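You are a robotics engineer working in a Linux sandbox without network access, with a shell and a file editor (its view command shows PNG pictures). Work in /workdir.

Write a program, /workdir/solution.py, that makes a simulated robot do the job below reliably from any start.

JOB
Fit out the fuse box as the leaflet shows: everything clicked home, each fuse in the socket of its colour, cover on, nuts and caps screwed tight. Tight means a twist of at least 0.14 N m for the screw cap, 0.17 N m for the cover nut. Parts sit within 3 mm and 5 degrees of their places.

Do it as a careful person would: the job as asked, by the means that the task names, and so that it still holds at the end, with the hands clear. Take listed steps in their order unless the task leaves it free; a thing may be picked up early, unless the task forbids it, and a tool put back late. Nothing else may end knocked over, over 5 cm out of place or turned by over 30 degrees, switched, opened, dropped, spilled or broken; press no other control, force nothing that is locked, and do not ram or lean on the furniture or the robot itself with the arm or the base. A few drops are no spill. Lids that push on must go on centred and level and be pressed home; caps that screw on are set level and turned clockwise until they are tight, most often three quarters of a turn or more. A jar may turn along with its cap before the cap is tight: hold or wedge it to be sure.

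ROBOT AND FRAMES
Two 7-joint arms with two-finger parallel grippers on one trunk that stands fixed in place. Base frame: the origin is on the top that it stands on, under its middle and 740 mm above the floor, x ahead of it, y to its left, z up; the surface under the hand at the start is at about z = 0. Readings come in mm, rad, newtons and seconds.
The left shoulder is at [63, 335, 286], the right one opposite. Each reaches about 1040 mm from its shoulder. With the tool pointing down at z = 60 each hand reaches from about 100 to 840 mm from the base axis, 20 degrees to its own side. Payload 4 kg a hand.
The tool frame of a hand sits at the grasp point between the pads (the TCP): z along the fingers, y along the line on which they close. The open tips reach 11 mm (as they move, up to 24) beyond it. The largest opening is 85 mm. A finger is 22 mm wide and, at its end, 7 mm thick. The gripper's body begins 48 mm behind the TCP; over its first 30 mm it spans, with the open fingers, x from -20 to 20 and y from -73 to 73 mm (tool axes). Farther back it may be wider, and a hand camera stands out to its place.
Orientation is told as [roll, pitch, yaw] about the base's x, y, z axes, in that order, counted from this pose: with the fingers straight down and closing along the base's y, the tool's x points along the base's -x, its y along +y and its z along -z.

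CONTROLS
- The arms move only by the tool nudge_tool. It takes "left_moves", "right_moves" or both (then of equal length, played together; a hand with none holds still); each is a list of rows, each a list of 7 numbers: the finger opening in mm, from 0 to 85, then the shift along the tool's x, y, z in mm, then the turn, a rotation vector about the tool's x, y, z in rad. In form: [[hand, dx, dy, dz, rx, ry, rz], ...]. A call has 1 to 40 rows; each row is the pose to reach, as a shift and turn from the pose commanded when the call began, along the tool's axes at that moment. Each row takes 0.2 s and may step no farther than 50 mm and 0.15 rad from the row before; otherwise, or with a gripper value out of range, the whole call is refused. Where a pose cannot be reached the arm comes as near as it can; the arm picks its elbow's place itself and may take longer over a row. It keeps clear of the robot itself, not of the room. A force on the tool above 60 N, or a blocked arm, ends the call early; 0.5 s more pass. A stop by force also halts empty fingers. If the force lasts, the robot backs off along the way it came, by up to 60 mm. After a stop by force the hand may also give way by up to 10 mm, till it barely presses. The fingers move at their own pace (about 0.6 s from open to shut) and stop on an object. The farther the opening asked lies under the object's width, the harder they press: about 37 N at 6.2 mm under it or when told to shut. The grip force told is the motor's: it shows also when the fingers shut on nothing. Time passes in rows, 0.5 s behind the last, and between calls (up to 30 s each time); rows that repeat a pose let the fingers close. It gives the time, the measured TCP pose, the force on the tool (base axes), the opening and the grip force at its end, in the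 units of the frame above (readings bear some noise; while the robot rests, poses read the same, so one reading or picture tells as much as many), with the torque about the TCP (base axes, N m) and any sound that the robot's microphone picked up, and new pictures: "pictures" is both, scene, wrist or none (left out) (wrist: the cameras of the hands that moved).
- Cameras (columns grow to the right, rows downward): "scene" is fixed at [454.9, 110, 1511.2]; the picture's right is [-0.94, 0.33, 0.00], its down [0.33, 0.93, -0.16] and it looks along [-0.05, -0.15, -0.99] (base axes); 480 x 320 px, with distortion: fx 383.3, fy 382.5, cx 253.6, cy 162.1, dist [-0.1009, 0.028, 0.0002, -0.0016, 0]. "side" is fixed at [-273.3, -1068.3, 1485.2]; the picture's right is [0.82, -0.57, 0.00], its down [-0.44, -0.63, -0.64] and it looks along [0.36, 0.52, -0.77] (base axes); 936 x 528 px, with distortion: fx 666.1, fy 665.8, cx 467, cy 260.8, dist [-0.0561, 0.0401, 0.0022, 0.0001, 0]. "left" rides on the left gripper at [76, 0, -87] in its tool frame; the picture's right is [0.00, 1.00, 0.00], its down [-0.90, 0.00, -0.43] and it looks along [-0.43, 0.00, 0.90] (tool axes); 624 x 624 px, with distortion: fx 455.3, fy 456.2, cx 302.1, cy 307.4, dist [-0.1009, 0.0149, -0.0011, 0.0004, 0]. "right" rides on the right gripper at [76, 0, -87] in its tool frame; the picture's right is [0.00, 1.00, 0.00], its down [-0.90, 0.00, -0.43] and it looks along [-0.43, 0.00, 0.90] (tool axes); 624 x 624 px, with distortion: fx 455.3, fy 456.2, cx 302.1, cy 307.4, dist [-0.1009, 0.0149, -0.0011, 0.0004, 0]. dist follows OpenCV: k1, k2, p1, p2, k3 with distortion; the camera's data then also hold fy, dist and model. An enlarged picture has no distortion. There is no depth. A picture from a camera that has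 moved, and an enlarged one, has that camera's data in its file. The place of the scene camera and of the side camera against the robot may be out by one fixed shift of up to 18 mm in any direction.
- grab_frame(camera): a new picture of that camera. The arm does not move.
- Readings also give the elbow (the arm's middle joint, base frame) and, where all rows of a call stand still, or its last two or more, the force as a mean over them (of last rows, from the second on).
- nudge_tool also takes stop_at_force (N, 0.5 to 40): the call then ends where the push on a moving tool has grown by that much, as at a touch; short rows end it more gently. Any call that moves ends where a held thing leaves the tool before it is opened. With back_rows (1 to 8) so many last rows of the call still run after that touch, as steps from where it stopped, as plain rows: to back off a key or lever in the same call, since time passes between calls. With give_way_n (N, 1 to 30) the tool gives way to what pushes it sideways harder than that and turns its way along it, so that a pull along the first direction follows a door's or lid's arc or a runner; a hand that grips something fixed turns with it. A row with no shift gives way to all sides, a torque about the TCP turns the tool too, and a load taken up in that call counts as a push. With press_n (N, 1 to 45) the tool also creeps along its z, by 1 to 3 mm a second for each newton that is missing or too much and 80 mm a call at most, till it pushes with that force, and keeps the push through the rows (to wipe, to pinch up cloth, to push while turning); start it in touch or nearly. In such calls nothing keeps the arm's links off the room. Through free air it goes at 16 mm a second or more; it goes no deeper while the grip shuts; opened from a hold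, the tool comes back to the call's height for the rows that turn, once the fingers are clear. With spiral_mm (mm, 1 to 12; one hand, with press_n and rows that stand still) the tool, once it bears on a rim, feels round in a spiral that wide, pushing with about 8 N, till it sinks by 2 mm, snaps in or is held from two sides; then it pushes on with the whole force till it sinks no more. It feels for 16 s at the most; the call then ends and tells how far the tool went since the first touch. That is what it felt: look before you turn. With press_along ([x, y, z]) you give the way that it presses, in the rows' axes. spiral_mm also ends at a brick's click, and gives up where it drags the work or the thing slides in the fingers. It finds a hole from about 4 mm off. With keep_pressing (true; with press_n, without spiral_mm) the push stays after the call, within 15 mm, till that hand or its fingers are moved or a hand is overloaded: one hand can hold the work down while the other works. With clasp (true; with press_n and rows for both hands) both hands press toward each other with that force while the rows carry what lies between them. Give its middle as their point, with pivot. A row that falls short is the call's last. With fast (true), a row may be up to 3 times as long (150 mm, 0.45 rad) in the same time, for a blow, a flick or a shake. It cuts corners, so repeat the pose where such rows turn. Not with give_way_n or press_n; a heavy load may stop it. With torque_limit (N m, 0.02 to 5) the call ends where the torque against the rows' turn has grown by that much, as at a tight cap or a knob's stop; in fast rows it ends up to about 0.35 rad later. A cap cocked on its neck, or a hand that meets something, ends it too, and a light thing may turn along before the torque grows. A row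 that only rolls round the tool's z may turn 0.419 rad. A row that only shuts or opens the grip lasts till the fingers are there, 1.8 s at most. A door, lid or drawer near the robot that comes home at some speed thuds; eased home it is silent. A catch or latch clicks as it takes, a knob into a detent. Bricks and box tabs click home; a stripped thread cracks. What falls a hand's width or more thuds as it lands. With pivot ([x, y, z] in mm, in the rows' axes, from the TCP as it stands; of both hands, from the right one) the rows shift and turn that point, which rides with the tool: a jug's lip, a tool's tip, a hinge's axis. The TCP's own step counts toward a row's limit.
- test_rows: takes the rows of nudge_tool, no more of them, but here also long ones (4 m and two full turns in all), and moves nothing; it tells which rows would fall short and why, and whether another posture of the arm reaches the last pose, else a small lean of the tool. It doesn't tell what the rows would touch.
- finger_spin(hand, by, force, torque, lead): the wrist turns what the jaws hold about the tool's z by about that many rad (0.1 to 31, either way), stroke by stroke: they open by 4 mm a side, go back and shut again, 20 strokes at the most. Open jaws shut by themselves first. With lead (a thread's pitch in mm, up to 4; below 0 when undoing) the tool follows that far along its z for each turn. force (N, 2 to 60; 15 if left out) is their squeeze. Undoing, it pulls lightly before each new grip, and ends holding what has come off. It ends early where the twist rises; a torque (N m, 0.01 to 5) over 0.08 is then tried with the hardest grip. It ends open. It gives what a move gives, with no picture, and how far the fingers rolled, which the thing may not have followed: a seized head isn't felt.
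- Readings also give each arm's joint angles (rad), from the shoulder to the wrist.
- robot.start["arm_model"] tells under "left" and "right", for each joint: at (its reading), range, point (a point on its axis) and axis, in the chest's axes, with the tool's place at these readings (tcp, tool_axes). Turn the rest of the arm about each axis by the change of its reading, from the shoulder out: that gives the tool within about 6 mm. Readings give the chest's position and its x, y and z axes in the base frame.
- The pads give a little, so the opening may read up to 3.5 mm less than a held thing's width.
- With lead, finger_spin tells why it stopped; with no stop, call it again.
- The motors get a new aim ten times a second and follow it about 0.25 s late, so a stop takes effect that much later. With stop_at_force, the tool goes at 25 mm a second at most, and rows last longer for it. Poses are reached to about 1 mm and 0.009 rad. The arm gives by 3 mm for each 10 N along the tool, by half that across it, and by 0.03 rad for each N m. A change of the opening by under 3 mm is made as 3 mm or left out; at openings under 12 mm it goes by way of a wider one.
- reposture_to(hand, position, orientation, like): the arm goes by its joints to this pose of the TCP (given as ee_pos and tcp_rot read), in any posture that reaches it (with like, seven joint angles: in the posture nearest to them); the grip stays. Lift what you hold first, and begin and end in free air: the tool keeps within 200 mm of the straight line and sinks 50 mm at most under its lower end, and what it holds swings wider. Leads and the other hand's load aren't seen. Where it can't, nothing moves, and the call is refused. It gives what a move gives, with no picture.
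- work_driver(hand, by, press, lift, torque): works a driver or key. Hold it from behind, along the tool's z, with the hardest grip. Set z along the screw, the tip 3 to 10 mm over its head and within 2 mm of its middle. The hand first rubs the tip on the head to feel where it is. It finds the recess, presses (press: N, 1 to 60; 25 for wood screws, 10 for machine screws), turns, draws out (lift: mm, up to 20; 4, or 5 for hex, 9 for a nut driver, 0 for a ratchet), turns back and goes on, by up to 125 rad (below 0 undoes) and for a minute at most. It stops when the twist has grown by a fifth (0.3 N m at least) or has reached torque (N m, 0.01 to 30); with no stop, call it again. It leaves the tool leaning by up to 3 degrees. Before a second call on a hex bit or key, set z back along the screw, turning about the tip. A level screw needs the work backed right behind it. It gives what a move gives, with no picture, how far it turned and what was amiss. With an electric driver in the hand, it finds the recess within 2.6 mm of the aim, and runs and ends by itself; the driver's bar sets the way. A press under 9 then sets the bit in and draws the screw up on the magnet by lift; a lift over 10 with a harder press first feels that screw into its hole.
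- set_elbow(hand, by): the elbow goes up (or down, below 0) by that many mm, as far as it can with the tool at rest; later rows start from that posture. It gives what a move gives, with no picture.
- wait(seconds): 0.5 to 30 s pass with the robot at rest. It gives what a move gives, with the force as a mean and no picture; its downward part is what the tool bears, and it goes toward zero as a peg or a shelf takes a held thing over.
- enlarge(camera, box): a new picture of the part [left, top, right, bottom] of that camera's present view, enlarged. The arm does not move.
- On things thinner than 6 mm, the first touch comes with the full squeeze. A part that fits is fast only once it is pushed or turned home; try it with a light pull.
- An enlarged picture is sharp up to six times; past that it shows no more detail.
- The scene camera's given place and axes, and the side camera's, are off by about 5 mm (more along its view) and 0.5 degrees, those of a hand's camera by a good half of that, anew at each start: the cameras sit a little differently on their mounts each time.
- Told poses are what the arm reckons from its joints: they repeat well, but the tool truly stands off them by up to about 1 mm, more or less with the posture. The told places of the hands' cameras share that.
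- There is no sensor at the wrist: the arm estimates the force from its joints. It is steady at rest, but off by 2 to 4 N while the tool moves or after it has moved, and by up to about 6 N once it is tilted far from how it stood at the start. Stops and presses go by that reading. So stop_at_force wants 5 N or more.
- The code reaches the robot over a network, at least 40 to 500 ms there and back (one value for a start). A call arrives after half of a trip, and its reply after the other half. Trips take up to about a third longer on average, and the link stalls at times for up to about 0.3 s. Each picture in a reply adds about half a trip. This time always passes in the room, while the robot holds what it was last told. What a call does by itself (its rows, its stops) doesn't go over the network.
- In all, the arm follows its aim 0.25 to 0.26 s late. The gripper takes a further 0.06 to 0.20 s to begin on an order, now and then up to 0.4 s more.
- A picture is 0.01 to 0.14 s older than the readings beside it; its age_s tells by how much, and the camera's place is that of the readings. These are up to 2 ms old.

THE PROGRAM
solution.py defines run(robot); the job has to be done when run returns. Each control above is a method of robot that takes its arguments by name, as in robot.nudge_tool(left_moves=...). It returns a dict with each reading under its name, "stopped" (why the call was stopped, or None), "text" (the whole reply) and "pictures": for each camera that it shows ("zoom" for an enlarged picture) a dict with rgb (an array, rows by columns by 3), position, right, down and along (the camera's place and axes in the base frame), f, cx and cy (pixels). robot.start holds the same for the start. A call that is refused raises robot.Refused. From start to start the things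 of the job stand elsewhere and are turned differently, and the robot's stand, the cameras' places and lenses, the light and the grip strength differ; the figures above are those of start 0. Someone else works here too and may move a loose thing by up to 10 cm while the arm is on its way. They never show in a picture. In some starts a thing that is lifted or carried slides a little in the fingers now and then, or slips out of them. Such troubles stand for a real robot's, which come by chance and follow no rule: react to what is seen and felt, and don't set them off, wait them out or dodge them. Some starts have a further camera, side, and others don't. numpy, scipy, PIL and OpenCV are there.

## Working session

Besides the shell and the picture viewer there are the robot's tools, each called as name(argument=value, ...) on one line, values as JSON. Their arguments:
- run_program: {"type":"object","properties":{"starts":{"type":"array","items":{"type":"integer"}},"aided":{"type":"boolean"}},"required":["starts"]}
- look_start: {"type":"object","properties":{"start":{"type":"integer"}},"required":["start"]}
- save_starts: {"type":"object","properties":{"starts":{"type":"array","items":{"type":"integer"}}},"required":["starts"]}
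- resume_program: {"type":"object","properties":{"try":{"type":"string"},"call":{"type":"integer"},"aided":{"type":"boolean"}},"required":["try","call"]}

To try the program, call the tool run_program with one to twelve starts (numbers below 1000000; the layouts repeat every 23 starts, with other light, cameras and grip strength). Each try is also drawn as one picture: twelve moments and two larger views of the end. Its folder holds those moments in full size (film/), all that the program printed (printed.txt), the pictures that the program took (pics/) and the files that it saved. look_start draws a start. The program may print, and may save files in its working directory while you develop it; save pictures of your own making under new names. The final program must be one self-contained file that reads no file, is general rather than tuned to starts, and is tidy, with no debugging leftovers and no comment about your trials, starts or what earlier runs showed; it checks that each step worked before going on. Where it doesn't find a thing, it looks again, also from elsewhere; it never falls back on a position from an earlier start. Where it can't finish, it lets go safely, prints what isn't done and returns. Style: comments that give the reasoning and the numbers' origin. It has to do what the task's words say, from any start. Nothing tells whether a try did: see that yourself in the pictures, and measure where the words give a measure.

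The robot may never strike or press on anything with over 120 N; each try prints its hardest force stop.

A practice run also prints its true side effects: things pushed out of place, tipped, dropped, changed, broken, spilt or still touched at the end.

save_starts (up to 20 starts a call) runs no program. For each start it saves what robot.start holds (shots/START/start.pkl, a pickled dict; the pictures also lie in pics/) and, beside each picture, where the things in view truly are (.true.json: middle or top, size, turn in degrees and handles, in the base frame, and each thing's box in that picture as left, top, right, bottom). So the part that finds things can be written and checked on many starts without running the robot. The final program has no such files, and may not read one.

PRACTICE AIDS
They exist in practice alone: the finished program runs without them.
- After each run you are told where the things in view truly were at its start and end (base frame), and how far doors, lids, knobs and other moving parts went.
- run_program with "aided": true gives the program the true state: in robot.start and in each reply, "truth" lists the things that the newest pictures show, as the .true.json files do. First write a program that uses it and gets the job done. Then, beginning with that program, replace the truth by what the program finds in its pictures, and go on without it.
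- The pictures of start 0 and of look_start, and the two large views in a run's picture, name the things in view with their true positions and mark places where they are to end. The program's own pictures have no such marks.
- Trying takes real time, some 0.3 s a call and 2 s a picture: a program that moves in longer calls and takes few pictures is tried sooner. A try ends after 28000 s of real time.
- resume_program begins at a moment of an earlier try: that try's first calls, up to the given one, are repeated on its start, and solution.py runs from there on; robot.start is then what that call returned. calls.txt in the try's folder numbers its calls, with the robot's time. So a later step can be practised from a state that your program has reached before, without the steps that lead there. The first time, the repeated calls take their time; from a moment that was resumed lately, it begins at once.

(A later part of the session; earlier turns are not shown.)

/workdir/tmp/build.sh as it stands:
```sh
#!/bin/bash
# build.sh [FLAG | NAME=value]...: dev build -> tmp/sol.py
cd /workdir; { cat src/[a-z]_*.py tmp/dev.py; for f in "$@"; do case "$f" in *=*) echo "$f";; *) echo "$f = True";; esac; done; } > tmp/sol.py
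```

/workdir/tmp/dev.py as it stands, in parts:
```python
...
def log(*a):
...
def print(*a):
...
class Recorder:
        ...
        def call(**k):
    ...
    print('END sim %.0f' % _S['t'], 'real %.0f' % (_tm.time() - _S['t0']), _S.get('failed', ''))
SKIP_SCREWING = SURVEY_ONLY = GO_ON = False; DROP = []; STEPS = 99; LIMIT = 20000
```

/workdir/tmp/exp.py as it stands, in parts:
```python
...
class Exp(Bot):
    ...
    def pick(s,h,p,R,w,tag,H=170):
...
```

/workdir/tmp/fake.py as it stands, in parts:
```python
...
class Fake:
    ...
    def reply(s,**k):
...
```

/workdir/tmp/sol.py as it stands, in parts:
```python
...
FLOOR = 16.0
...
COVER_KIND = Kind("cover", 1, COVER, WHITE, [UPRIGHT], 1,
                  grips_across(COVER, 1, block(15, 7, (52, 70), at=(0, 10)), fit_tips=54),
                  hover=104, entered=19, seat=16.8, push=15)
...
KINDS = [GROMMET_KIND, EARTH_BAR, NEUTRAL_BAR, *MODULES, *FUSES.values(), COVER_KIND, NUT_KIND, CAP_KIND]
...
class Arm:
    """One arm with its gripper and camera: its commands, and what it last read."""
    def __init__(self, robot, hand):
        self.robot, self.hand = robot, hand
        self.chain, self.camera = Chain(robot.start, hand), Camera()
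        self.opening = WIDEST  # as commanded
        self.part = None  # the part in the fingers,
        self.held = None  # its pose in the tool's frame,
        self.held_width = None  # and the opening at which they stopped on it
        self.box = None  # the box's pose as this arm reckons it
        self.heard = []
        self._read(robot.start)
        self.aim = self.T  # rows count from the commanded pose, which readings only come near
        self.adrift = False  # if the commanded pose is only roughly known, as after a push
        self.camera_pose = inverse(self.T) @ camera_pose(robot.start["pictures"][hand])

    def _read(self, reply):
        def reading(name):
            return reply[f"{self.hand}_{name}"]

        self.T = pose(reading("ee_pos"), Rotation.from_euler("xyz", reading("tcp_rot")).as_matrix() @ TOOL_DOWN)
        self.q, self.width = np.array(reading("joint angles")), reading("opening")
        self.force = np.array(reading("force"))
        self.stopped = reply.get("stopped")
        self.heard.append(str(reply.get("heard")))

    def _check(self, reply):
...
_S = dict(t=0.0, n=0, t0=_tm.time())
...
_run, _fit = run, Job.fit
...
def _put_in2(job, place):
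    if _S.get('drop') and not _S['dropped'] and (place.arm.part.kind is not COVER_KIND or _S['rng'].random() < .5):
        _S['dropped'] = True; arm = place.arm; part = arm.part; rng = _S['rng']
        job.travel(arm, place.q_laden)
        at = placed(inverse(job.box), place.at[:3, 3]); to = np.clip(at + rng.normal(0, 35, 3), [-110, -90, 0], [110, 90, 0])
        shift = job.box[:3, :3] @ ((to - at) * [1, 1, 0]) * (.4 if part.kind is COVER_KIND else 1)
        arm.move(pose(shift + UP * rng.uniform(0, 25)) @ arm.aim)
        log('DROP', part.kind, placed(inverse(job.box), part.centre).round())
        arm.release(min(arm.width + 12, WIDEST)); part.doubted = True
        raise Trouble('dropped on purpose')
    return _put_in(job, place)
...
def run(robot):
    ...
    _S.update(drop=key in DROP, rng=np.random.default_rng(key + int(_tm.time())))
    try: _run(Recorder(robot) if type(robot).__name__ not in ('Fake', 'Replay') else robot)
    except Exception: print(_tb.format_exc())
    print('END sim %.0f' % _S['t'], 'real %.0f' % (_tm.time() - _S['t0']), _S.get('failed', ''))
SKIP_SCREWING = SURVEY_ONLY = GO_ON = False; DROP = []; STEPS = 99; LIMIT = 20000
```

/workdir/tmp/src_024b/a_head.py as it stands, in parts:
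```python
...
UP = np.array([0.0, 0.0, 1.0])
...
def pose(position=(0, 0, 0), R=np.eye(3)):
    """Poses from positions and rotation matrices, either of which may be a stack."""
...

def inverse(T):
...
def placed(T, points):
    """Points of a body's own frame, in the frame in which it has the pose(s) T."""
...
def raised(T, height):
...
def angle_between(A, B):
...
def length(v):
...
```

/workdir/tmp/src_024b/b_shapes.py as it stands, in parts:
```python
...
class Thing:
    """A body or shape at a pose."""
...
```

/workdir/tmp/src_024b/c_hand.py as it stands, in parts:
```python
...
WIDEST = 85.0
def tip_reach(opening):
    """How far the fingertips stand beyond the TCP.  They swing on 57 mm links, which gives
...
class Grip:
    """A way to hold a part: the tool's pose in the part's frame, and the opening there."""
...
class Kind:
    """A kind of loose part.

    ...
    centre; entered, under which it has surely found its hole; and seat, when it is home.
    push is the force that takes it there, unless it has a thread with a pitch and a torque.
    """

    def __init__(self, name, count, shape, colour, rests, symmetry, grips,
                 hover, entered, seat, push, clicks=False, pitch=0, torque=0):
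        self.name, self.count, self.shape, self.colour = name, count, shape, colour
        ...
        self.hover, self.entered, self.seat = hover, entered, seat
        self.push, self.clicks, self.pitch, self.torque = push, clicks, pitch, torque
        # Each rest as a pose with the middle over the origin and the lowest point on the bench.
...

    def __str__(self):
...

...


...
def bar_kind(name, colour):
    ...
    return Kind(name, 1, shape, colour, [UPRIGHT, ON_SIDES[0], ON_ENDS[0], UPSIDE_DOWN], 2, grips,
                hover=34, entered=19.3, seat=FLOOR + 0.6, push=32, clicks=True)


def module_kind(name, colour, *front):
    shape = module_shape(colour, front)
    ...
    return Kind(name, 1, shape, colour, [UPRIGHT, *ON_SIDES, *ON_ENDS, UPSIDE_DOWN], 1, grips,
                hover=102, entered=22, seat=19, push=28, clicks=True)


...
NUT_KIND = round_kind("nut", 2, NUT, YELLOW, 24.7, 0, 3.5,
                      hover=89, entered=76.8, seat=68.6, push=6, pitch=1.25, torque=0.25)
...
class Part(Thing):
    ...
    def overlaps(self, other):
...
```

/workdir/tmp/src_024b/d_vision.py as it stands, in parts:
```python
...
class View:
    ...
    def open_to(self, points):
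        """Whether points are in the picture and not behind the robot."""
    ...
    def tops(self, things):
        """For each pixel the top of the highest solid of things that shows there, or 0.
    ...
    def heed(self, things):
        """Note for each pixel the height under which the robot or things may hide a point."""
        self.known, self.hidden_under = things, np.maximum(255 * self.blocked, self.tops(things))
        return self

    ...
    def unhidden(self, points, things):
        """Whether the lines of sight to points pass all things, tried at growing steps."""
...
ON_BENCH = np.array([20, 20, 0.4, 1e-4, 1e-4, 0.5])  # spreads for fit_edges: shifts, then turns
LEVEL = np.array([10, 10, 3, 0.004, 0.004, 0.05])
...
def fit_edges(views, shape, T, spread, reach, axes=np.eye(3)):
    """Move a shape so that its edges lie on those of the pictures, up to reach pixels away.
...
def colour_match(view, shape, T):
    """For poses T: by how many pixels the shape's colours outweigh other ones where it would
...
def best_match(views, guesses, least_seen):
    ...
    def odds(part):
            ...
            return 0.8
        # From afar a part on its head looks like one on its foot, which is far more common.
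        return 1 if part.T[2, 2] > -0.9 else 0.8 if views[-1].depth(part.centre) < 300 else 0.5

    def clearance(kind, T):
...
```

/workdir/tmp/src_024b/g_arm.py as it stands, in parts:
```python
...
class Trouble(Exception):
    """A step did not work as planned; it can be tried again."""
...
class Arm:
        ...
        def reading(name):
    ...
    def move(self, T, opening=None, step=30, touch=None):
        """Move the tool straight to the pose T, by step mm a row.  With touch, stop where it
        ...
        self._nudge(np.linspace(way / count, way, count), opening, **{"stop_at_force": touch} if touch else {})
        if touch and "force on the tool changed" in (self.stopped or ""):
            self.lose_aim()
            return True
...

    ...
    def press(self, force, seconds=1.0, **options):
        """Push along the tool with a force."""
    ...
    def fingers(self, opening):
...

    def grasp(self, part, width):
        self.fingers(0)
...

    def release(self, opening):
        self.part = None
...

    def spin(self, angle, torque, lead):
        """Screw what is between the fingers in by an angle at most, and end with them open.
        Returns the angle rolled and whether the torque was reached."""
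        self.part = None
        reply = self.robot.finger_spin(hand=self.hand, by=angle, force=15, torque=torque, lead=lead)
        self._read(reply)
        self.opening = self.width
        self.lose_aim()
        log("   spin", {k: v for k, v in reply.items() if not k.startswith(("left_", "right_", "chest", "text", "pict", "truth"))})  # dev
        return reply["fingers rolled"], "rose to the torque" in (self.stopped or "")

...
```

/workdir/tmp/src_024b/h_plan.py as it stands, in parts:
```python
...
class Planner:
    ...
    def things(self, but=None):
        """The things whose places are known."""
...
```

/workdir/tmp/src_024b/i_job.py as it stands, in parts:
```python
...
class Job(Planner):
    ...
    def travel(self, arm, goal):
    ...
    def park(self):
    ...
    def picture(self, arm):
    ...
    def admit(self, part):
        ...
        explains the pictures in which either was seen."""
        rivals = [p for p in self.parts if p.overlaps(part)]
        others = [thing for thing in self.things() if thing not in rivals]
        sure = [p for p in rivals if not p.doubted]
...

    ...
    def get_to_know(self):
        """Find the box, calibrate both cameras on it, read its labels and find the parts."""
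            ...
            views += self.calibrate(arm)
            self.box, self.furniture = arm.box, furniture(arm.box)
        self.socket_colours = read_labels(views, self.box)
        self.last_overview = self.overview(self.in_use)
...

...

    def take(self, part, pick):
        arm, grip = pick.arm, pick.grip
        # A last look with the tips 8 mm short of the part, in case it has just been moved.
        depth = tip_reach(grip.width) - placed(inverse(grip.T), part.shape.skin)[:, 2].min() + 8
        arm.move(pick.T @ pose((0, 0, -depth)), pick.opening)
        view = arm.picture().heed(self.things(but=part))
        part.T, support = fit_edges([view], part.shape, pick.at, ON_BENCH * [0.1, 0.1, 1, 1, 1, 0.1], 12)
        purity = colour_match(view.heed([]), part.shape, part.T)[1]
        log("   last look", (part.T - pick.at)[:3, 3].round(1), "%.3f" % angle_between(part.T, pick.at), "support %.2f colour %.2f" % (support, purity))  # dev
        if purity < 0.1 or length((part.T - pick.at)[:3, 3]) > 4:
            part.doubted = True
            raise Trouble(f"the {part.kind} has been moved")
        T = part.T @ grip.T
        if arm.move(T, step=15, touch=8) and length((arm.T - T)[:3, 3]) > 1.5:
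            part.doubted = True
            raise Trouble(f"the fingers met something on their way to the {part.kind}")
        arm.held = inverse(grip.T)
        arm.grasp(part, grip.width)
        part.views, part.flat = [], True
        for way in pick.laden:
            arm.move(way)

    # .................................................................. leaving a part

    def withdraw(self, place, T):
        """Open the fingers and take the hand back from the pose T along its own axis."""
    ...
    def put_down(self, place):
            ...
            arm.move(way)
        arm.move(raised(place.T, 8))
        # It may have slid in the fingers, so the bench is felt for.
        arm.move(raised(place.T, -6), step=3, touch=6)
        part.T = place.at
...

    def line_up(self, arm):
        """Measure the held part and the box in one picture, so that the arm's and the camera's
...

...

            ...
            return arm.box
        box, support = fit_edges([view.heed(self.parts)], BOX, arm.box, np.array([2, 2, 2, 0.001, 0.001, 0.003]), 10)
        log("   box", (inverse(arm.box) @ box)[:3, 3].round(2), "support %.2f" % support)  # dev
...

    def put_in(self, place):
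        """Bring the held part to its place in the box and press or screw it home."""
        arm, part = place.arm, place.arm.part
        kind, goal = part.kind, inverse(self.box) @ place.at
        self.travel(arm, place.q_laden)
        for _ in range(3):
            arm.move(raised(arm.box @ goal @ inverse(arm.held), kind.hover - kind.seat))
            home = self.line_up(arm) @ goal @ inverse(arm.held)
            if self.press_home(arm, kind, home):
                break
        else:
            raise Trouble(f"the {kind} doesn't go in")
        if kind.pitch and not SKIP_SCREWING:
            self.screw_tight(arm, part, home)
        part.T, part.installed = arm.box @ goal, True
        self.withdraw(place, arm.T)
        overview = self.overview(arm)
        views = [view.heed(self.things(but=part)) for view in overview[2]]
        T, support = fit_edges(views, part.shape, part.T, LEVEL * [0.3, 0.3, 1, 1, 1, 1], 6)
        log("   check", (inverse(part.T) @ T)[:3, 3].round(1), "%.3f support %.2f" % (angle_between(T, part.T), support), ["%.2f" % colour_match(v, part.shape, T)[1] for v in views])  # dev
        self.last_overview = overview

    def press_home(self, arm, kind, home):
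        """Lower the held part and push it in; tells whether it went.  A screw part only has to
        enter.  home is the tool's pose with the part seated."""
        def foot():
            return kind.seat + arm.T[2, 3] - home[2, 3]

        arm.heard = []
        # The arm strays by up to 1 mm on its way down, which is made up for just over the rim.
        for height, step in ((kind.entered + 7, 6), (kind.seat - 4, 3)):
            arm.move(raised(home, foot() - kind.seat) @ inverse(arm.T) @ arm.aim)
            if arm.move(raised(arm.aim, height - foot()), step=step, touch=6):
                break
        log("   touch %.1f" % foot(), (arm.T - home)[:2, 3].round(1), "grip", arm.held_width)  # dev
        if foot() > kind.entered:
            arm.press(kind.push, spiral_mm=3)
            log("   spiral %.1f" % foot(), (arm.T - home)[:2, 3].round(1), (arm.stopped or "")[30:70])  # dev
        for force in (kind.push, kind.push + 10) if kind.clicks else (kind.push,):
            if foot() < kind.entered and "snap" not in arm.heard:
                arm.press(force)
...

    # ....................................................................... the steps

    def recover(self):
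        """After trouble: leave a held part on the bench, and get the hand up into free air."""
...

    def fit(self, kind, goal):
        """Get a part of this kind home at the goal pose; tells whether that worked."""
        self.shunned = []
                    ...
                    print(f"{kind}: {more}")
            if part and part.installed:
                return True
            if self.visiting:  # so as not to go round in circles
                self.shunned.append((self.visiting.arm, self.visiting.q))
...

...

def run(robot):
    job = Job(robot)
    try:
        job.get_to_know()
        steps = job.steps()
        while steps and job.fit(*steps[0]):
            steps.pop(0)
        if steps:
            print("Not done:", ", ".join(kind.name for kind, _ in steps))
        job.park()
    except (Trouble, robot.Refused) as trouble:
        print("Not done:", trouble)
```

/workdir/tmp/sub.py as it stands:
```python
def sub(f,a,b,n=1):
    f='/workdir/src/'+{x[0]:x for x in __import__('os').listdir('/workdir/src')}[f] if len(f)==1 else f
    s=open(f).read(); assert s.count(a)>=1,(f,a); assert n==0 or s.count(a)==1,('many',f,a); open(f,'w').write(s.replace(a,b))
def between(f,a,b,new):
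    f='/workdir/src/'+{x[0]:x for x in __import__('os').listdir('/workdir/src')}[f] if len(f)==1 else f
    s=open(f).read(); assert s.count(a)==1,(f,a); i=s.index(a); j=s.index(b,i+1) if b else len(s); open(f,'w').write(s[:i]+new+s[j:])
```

```bash
cd /workdir/tmp; python - <<'E'
from sub import *
# 1 odds
sub('d','''        # From afar a part on its head looks like one on its foot, which is far more common.
        return 1 if part.T[2, 2] > -0.9 else 0.8 if views[-1].depth(part.centre) < 300 else 0.5
''','''        if part.T[2, 2] > -0.9:
            return 1
        # From afar a part on its head looks like one on its foot, which is far more common.
        # From close by, a nut on its head fits both models alike, and an upright one only its own.
        return 0.5 if views[-1].depth(part.centre) > 300 else 1.3 if part.kind is NUT_KIND else 0.8
''')
# 7 memory
sub('d','''        self.known, self.hidden_under = things, np.maximum(255 * self.blocked, self.tops(things))
''','''        self.known = [Thing(thing.shape, thing.T) for thing in things]  # without their own pictures
        self.hidden_under = np.maximum(255 * self.blocked, self.tops(things))
''')
# 4 touch
sub('g','''        if touch and "force on the tool changed" in (self.stopped or ""):
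''','''        # A soft touch may hold the tool back without stopping the call.
        if touch and ("force on the tool changed" in self.stopped if self.stopped else length((self.T - T)[:3, 3]) > 3):
''')
sub('g','''        """Screw what is between the fingers in by an angle at most, and end with them open.
''','''        """Screw what is between the fingers in or out by an angle at most, and end with them open.
''')
sub('g','''        reply = self.robot.finger_spin(hand=self.hand, by=angle, force=15, torque=torque, lead=lead)
''','''        reply = self.robot.finger_spin(hand=self.hand, by=angle, force=15, torque=torque,
                                       lead=lead if angle > 0 else -lead)
''')
sub('g','''        return reply["fingers rolled"], "rose''','''        return abs(reply["fingers rolled"]), "rose''')
# kinds
sub('c','''    push is the force that takes it there, unless it has a thread with a pitch and a torque.
''','''    push is the force that takes it there, unless it has a thread with a pitch and a torque.
    One that has to click home has a crown: a flat spot on which fingertips can press.
''')
sub('c','push, clicks=False, pitch','push, crown=None, pitch')
sub('c','self.push, self.clicks, self.pitch, self.torque = push, clicks, pitch, torque','self.push, self.crown, self.pitch, self.torque = push, crown, pitch, torque')
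sub('c','seat=FLOOR + 0.6, push=32, clicks=True)\n\n\ndef module','seat=FLOOR + 0.6, push=32, crown=(0, 0, 26.5))\n\n\ndef module')
sub('c','push=28, clicks=True','push=28, crown=(0, 13, 67)')
sub('c','push=32, clicks=True','push=32, crown=(0, 0, 26)')
# 6 admit
sub('i','''        rivals = [p for p in self.parts if p.overlaps(part)]
''','''        rivals = [p for p in self.parts if p.overlaps(part) and (p.kind is part.kind or not p.installed)]
''')
between('i','    def take(self, part, pick):','    # .................................................................. leaving a part','''    def take(self, part, pick):
        arm, grip = pick.arm, pick.grip
        # A last look with the tips 8 mm short of the part, in case it has just been moved.
        depth = tip_reach(grip.width) - placed(inverse(grip.T), part.shape.skin)[:, 2].min() + 8
        arm.move(pick.T @ pose((0, 0, -depth)), pick.opening)
        view, skin = arm.picture().heed(self.things(but=part)), placed(pick.at, part.shape.skin)
        part.T = pick.at
        log("   shown %.2f of %.2f" % (view.unhidden(skin, view.known).mean(), view.open_to(skin).mean()))  # dev
        if view.unhidden(skin, view.known).sum() > 0.5 * view.open_to(skin).sum():
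            part.T, support = fit_edges([view], part.shape, pick.at, ON_BENCH * [0.1, 0.1, 1, 1, 1, 0.1], 12)
            log("   last look", (part.T - pick.at)[:3, 3].round(1), "%.3f" % angle_between(part.T, pick.at), "support %.2f" % support)  # dev
            # A part in its place shows over a third of its edges, bare wood next to none.
            if support < 0.2 or length((part.T - pick.at)[:3, 3]) > 4:
                part.doubted = True
                raise Trouble(f"the {part.kind} has been moved")
        arm.reach_for(part, grip)
        part.views, part.flat = [], True
        for way in pick.laden:
            arm.move(way)

''')
between('g','    def grasp(self, part, width):','    def release(self','''    def reach_for(self, part, grip):
        """Go straight to a grip on a part, gently, and shut the fingers."""
        T = part.T @ grip.T
        if self.move(T, step=15, touch=8) and length((self.T - T)[:3, 3]) > 1.5:
            part.doubted = True
            raise Trouble(f"the fingers met something on their way to the {part.kind}")
        self.held = inverse(grip.T)
        self.grasp(part, grip.width)

    def grasp(self, part, width):
        self.fingers(0)
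        # The pads' give takes up to 3.5 mm off the reading.
        if not -4 < self.width - width < 2:
            part.doubted = True
            raise Trouble(f"the fingers shut to {self.width} mm on a {part.kind} of {width} mm")
        # Shutting on it has brought the part to the middle between the pads and in line with them.
        self.part, self.held_width = part, self.width

''')
sub('i','''        arm.move(raised(place.T, 8))
        # It may have slid in the fingers, so the bench is felt for.
''','''        # It may have slid in the fingers by half a pad's length, so the bench is felt for.
        arm.move(raised(place.T, 20))
''')
sub('i','arm.box, np.array([2, 2, 2, 0.001, 0.001, 0.003]), 10)','arm.box,\n                                 np.array([1.5, 1.5, 0.45, 0.001, 0.001, 0.003]), 10)')
between('i','    def put_in(self, place):','    # ....................................................................... the steps','''    def put_in(self, place):
        """Bring the held part to its place in the box and press or screw it home."""
        arm, part = place.arm, place.arm.part
        kind, goal = part.kind, inverse(self.box) @ place.at
        self.travel(arm, place.q_laden)
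        for _ in range(3):
            arm.move(raised(arm.box @ goal @ inverse(arm.held), kind.hover - kind.seat))
            seat = self.line_up(arm) @ goal
            if self.push_in(arm, kind, seat @ inverse(arm.held)):
                break
            arm.move(raised(arm.T, 0.5))  # takes the load off before it moves aside
        else:
            raise Trouble(f"the {kind} doesn't go in")
        if kind.pitch and not SKIP_SCREWING:
            self.screw_tight(arm, part, place.grip)
        if kind.crown and "snap" not in arm.heard:
            self.press_crown(place, seat)
        part.T, part.installed = arm.box @ goal, True
        self.withdraw(place, arm.T)
        self.confirm(place, part)

    def push_in(self, arm, kind, home):
        """Lower the held part and push; tells whether it has entered its hole or thread.
        home is the tool's pose with the part seated."""
        def foot():
            return kind.seat + arm.T[2, 3] - home[2, 3]

        arm.heard = []
        # The arm strays by up to 1 mm on its way down, which is made up for just over the rim.
        for height, step in ((kind.entered + 7, 6), (kind.seat - 5, 3)):
            arm.move(raised(home, foot() - kind.seat) @ inverse(arm.T) @ arm.aim)
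            if arm.move(raised(arm.aim, height - foot()), step=step, touch=6):
                break
        log("   touch %.1f" % foot(), (arm.T - home)[:2, 3].round(1), "grip", arm.held_width, set(arm.heard))  # dev
        if foot() > kind.entered:
            arm.press(kind.push, spiral_mm=3)
            log("   spiral %.1f" % foot(), (arm.T - home)[:2, 3].round(1), (arm.stopped or "")[30:70], set(arm.heard))  # dev
        if foot() < kind.entered and "snap" not in arm.heard:
            arm.press(kind.push)
            log("   pressed %.1f" % foot(), (arm.T - home)[:2, 3].round(1), arm.force, set(arm.heard))  # dev
        if kind.pitch and foot() < kind.seat + 2:
            raise Trouble(f"the {kind} slides over its thread; it may be upside down")
        return foot() < kind.entered or "snap" in arm.heard

    def press_crown(self, place, seat):
        """Press a part that hasn't clicked with the shut fingertips.  They can push harder
        than the pads hold by friction, and leave the part free to straighten itself."""
        arm, part = place.arm, place.arm.part
        kind = part.kind
        home = pose(placed(seat, kind.crown) + tip_reach(0) * UP, arm.T[:3, :3])
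        arm.release(place.opening)
        part.doubted = True
        arm.move(raised(arm.T, home[2, 3] + 25 - arm.T[2, 3]))
        arm.move(raised(home, 25), 0)
        arm.fingers(0)
        arm.move(raised(home, -5), step=3, touch=6)
        log("   crown touched %.1f" % (arm.T[2, 3] - home[2, 3]))  # dev
        arm.press(42, seconds=2)  # a push fit takes 30 N at most
        proud = arm.T[2, 3] - home[2, 3]
        log("   crown pressed %.1f" % proud, arm.force, set(arm.heard))  # dev
        arm.move(raised(home, 25))
        if "snap" not in arm.heard and proud > (kind.entered - kind.seat) / 2:
            raise Trouble(f"the {kind} doesn't click home")
        part.doubted = False

    def screw_tight(self, arm, part, grip):
        kind, rolled, tight = part.kind, 0, False
        thread = 2 * np.pi * (kind.entered - kind.seat) / kind.pitch  # rad from its start to the seat, at most
        for _ in range(6):
            angle, tight = arm.spin(30, kind.torque, kind.pitch)
            rolled += angle
            log("   rolled %.1f of %.1f" % (rolled, thread))  # dev
            if arm.stopped or rolled > thread + 4 * np.pi:
                break
        # If it is tight much sooner it has gone on askew; then, or if it turns freely, it comes off again.
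        if tight and rolled > 0.6 * thread:
            return
        for _ in range(4):
            rolled -= arm.spin(-np.clip(rolled + np.pi, 1, 30), 2 * kind.torque, kind.pitch)[0]
            if arm.stopped or rolled < -3:
                break
        arm.grasp(part, grip.width)
        raise Trouble(f"the {kind} doesn't tighten as it should")

    def confirm(self, place, part):
        """Check from above that a part has stayed where the hand left it."""
        arm = place.arm
        overview = self.overview(arm)
        views = [view.heed(self.things(but=part)) for view in overview[2]]
        T, support = fit_edges(views, part.shape, part.T, LEVEL * [0.3, 0.3, 1, 1, 1, 1], 6)
        purity = max(colour_match(view, part.shape, T)[1] for view in views)
        log("   check", (inverse(part.T) @ T)[:3, 3].round(1), "%.3f support %.2f" % (angle_between(T, part.T), support), ["%.2f" % colour_match(v, part.shape, T)[1] for v in views])  # dev
        # A part in its place comes out over 0.45 and 0.6.  Glare can spoil that, so in doubt
        # the fingers feel for it, 3 mm higher than they held it.
        if support < 0.4 or purity < 0.5 or FEEL:
            self.travel(arm, place.q_free)
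            arm.fingers(place.opening)
            arm.reach_for(part, Grip(raised(place.grip.T, 3), place.grip.width))
            log("   felt", arm.width)  # dev
            self.withdraw(place, arm.T)
        self.last_overview = overview

''')
sub('i','''            if part and part.installed:
                return True
''','''            if part:
                part.installed &= not part.doubted
                if part.installed:
                    return True
''')
between('i','def run(robot):',None,'''def run(robot):
    job = Job(robot)
    try:
        job.get_to_know()
        steps = job.steps()
        while steps and job.fit(*steps[0]):
            steps.pop(0)
        if steps:
            print("Not done:", ", ".join(kind.name for kind, _ in steps))
    except (Trouble, robot.Refused) as trouble:
        print("Nothing done:", trouble)
    finally:
        job.stand_clear()
''')
sub('i','''    def fit(self, kind, goal):
''','''    def stand_clear(self):
        """End with empty hands, out of the way."""
        arm = self.in_use
        with contextlib.suppress(Trouble, self.robot.Refused):
            self.recover()
        with contextlib.suppress(Trouble, self.robot.Refused):
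            if arm and arm.part:  # no free spot was reached, so it is set down where it is
                arm.move(raised(arm.T, -arm.T[2, 3]), step=5, touch=6)
                arm.release(min(arm.width + 10, WIDEST))
                self.recover()
            self.park()

    def fit(self, kind, goal):
''')
sub('dev.py','SKIP_SCREWING = SURVEY_ONLY','FEEL = SKIP_SCREWING = SURVEY_ONLY')
E
grep -n "recover" ../src/i_job.py; grep -h "!! finger_spin\|spin {" ../runs/0*/log.txt | sed 's/.*stopped.: //; s/, .time.*//' | sort | uniq -c
```

```text
460:    def recover(self):
485:            self.recover()
490:                self.recover()
500:                    self.recover()
512:                    self.recover()
      1  511 1386.3    !! finger_spin the twist at the wrist rose to the torque asked for None
      1  552 1441.0    !! finger_spin the twist at the wrist rose to the torque asked for None
      1  556 1349.5    !! finger_spin the twist at the wrist rose to the torque asked for None
      1  556 1455.4    !! finger_spin the twist at the wrist rose to the torque asked for None
      1  558 1636.7    !! finger_spin the twist at the wrist rose to the torque asked for None
      1  576 1394.0    !! finger_spin the twist at the wrist rose to the torque asked for None
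      1  576 1671.5    !! finger_spin the twist at the wrist rose to the torque asked for None
      1  577 1667.8    !! finger_spin the twist at the wrist rose to the torque asked for None
      1  580 1565.8    !! finger_spin the twist at the wrist rose to the torque asked for None
      1  585 1858.7    !! finger_spin the twist at the wrist rose to the torque asked for None
      1  597 1796.8    !! finger_spin the twist at the wrist rose to the torque asked for None
      1  599 1602.0    !! finger_spin the twist at the wrist rose to the torque asked for None
      1  599 1799.0    !! finger_spin the twist at the wrist rose to the torque asked for None
      1  603 1696.6    !! finger_spin the twist at the wrist rose to the torque asked for None
      1  608 1997.9    !! finger_spin the twist at the wrist rose to the torque asked for None
      1  620 1936.5    !! finger_spin the twist at the wrist rose to the torque asked for None
      1  623 1828.8    !! finger_spin the twist at the wrist rose to the torque asked for None
      1  627 1715.9    !! finger_spin the twist at the wrist rose to the torque asked for None
      1  629 1503.1    !! finger_spin the grip shut on nothing None
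      1  629 1822.8    !! finger_spin the twist at the wrist rose to the torque asked for None
      1  635 2146.3    !! finger_spin the twist at the wrist rose to the torque asked for None
      1  640 1957.8    !! finger_spin the twist at the wrist rose to the torque asked for None
      1  651 1936.2    !! finger_spin the twist at the wrist rose to the torque asked for None
      1  652 1982.0    !! finger_spin the twist at the wrist rose to the torque asked for None
      1  654 1731.2    !! finger_spin the twist at the wrist rose to the torque asked for None
      1  657 2093.6    !! finger_spin the twist at the wrist rose to the torque asked for None
      1  658 2284.3    !! finger_spin the twist at the wrist rose to the torque asked for None
      1  664 2099.9    !! finger_spin the twist at the wrist rose to the torque asked for None
      1  667 1976.9    !! finger_spin the twist at the wrist rose to the torque asked for None
      1  677 1864.5    !! finger_spin the twist at the wrist rose to the torque asked for None
      1  677 2082.2    !! finger_spin the twist at the wrist rose to the torque asked for None
      1  677 2119.4    !! finger_spin the twist at the wrist rose to the torque asked for None
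      1  681 2423.1    !! finger_spin the twist at the wrist rose to the torque asked for None
      1  682 2235.6    !! finger_spin the twist at the wrist rose to the torque asked for None
      1  687 2238.4    !! finger_spin the twist at the wrist rose to the torque asked for None
      1  690 1662.7    !! finger_spin the twist at the wrist rose to the torque asked for None
      1  691 2109.0    !! finger_spin the twist at the wrist rose to the torque asked for None
      1  700 2224.6    !! finger_spin the twist at the wrist rose to the torque asked for None
      1  700 2258.2    !! finger_spin the twist at the wrist rose to the torque asked for None
      1  714 1881.2    !! finger_spin the twist at the wrist rose to the torque asked for None
      1  719 2038.7    !! finger_spin the twist at the wrist rose to the torque asked for None
      1  723 2398.6    !! finger_spin the twist at the wrist rose to the torque asked for None
      1  738 2389.2    !! finger_spin the twist at the wrist rose to the torque asked for None
      1  747 2168.4    !! finger_spin the twist at the wrist rose to the torque asked for None
      1  749 2039.6    !! finger_spin the twist at the wrist rose to the torque asked for None
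      1  762 2531.8    !! finger_spin the twist at the wrist rose to the torque asked for None
      1  770 2300.4    !! finger_spin the twist at the wrist rose to the torque asked for None
      1  775 2183.8    !! finger_spin the twist at the wrist rose to the torque asked for None
      1  798 2317.6    !! finger_spin the twist at the wrist rose to the torque asked for None
      1  821 2452.9    !! finger_spin the twist at the wrist rose to the torque asked for None
      1  845 1994.5    !! finger_spin the twist at the wrist rose to the torque asked for None
      1  881 2150.6    !! finger_spin the twist at the wrist rose to the torque asked for None
      1  904 2284.4    !! finger_spin the twist at the wrist rose to the torque asked for None
      1  931 2416.6    !! finger_spin the twist at the wrist rose to the torque asked for None
      1 'the grip shut on nothing'
     63 'the twist at the wrist rose to the torque asked for'
      1 1014 2264.7    !! finger_spin the twist at the wrist rose to the torque asked for None
      1 1031 2847.6    !! finger_spin the twist at the wrist rose to the torque asked for None
      1 1038 2480.3    !! finger_spin the twist at the wrist rose to the torque asked for None
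      1 1061 2612.5    !! finger_spin the twist at the wrist rose to the torque asked for None
      1 1064 3004.4    !! finger_spin the twist at the wrist rose to the torque asked for None
      1 1084 2747.3    !! finger_spin the twist at the wrist rose to the torque asked for None
      1 1121 3206.5    !! finger_spin the twist at the wrist rose to the torque asked for None
      1 1123 2907.0    !! finger_spin the twist at the wrist rose to the torque asked for None
      1 1146 3040.3    !! finger_spin the twist at the wrist rose to the torque asked for None
      1 1154 3364.2    !! finger_spin the twist at the wrist rose to the torque asked for None
     86 None
```

```bash
cd /workdir/tmp; python - <<'E'
from sub import *
sub('g','        self.heard = []\n','        self.clicked = False  # whether a part has been heard to snap home\n')
sub('g','''        self.heard.append(str(reply.get("heard")))
''','''        self.clicked |= "snap" in str(reply.get("heard"))
''')
sub('i','arm.heard = []','arm.clicked = False')
sub('i','"snap" not in arm.heard','not arm.clicked',0)
sub('i','"snap" in arm.heard','arm.clicked',0)
sub('i','set(arm.heard)','arm.clicked',0)
between('i','        proud = arm.T[2, 3] - home[2, 3]','    def screw_tight','''        log("   crown pressed %.1f" % (arm.T[2, 3] - home[2, 3]), arm.force, arm.clicked)  # dev
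        if not arm.clicked and arm.T[2, 3] - home[2, 3] > (kind.entered - kind.seat) / 2:
            arm.move(raised(home, 25))
            raise Trouble(f"the {kind} doesn't click home")
        part.doubted = False

''')
sub('dev.py','''    if _S.get('drop') and not _S['dropped'] and (place.arm.part.kind is not COVER_KIND or _S['rng'].random() < .5):
''','''    if _S.get('drop') and not _S['dropped']: _S['dropped'] = _S['rng'].random() > DROP_SHARE
    if _S.get('drop') and not _S['dropped']:
''')
sub('dev.py','''def run(robot):
''','''_spin = Arm.spin
def _spin2(arm, angle, torque, lead):
    if _S.get('odd') and angle > 0 and lead not in _S.setdefault('cocked', []):
        _S['cocked'].append(lead); log('COCKED'); a, _ = _spin(arm, 8, torque, lead); arm.stopped = 'pretend'; return a, True
    return _spin(arm, angle, torque, lead)
Arm.spin = _spin2
def run(robot):
    global FEEL
''')
sub('dev.py','''    try: _run(Recorder''','''    if key in ODD:
        _S['odd'] = FEEL = True
        for k in KINDS:
            if k.crown: k.push = 3
    try: _run(Recorder''')
sub('dev.py','DROP = [];','DROP = []; ODD = []; DROP_SHARE = 1;')
E
cat keys.py; bash build.sh SURVEY_ONLY LIMIT=2500; cp sol.py ../solution.py; python -c "import sol"; python -m pyflakes sol.py 2>&1 | head; ls ../runs | tail -3; df -h /workdir | tail -1; cat t12.py | head -30
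```

```text
import pickle,sys
def key(n):
    s=pickle.load(open(f'/workdir/shots/{n}/start.pkl','rb')); return int(abs(s['left_ee_pos'][0])*10+abs(s['right_ee_pos'][1])*1000)
print('DROP=%s'%[key(n) for n in sys.argv[1:]])
python3.13: No module named pyflakes
024_start108
024_start109
024_start112
/dev/vda        252G  5.8G   76G   8% /
from t10 import *
from truthall import truth
import sol,glob,copy
cases=[]
for f in sorted(glob.glob('/workdir/runs/017*/layout.pkl')):
    run=f.split('/')[-2]; R,box,views=surveys(run); parts=pickle.load(open(f,'rb'))[1]; T=[np.array(t['centre']) for t in truth(int(run.split('start')[1])) if t['name']=='bottle fuse']
    for name,P,q in parts:
        if 'fuse' not in name: continue
        k=[k for k in KINDS if k.name==name][0]; c=placed(P,k.shape.centre); c2=min(T,key=lambda t:length(t-c))
        if length(c2-c)>10: continue
        for i,v in list(views.items())[:14]:
            ig=v.taken_by(furniture(box)); Q=c+28*np.vstack([turn(2,circle(16))[:,:,0],[0,0,0]]); idx,ins=v.lookup(v.project(Q))
            if not ins.all() or ig[idx].any(): continue
            S=seeds(v,k,ig,lambda P:length((P-c)[:,:2])<60)
            r=[match_at(v,k,s,ig,[],.7)[0] for s in S]; q=max([p.quality for p in r if p and length(p.centre-c2)<8],default=0)
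            cases.append((q,run,i,name,v,Part(k,P,q),len(S)))
ims=[]
for q,run,i,name,v,p,n in sorted(cases,key=lambda c:c[0])[:12]:
    sc,j,w=colour_match(v,p.shape,p.T,v.taken_by([])); print(run,i,name,'%.2f'%q,n,'colour %.2f'%(sc/j))
    u=v.project(p.centre).astype(int)+40; 
    for im in (draw(v,[]),classim(v)): ims.append(cv2.resize(cv2.copyMakeBorder(im,40,40,40,40,0)[u[1]-30:u[1]+30,u[0]-30:u[0]+30],None,fx=3,fy=3,interpolation=0))
sheet(ims,8)
```

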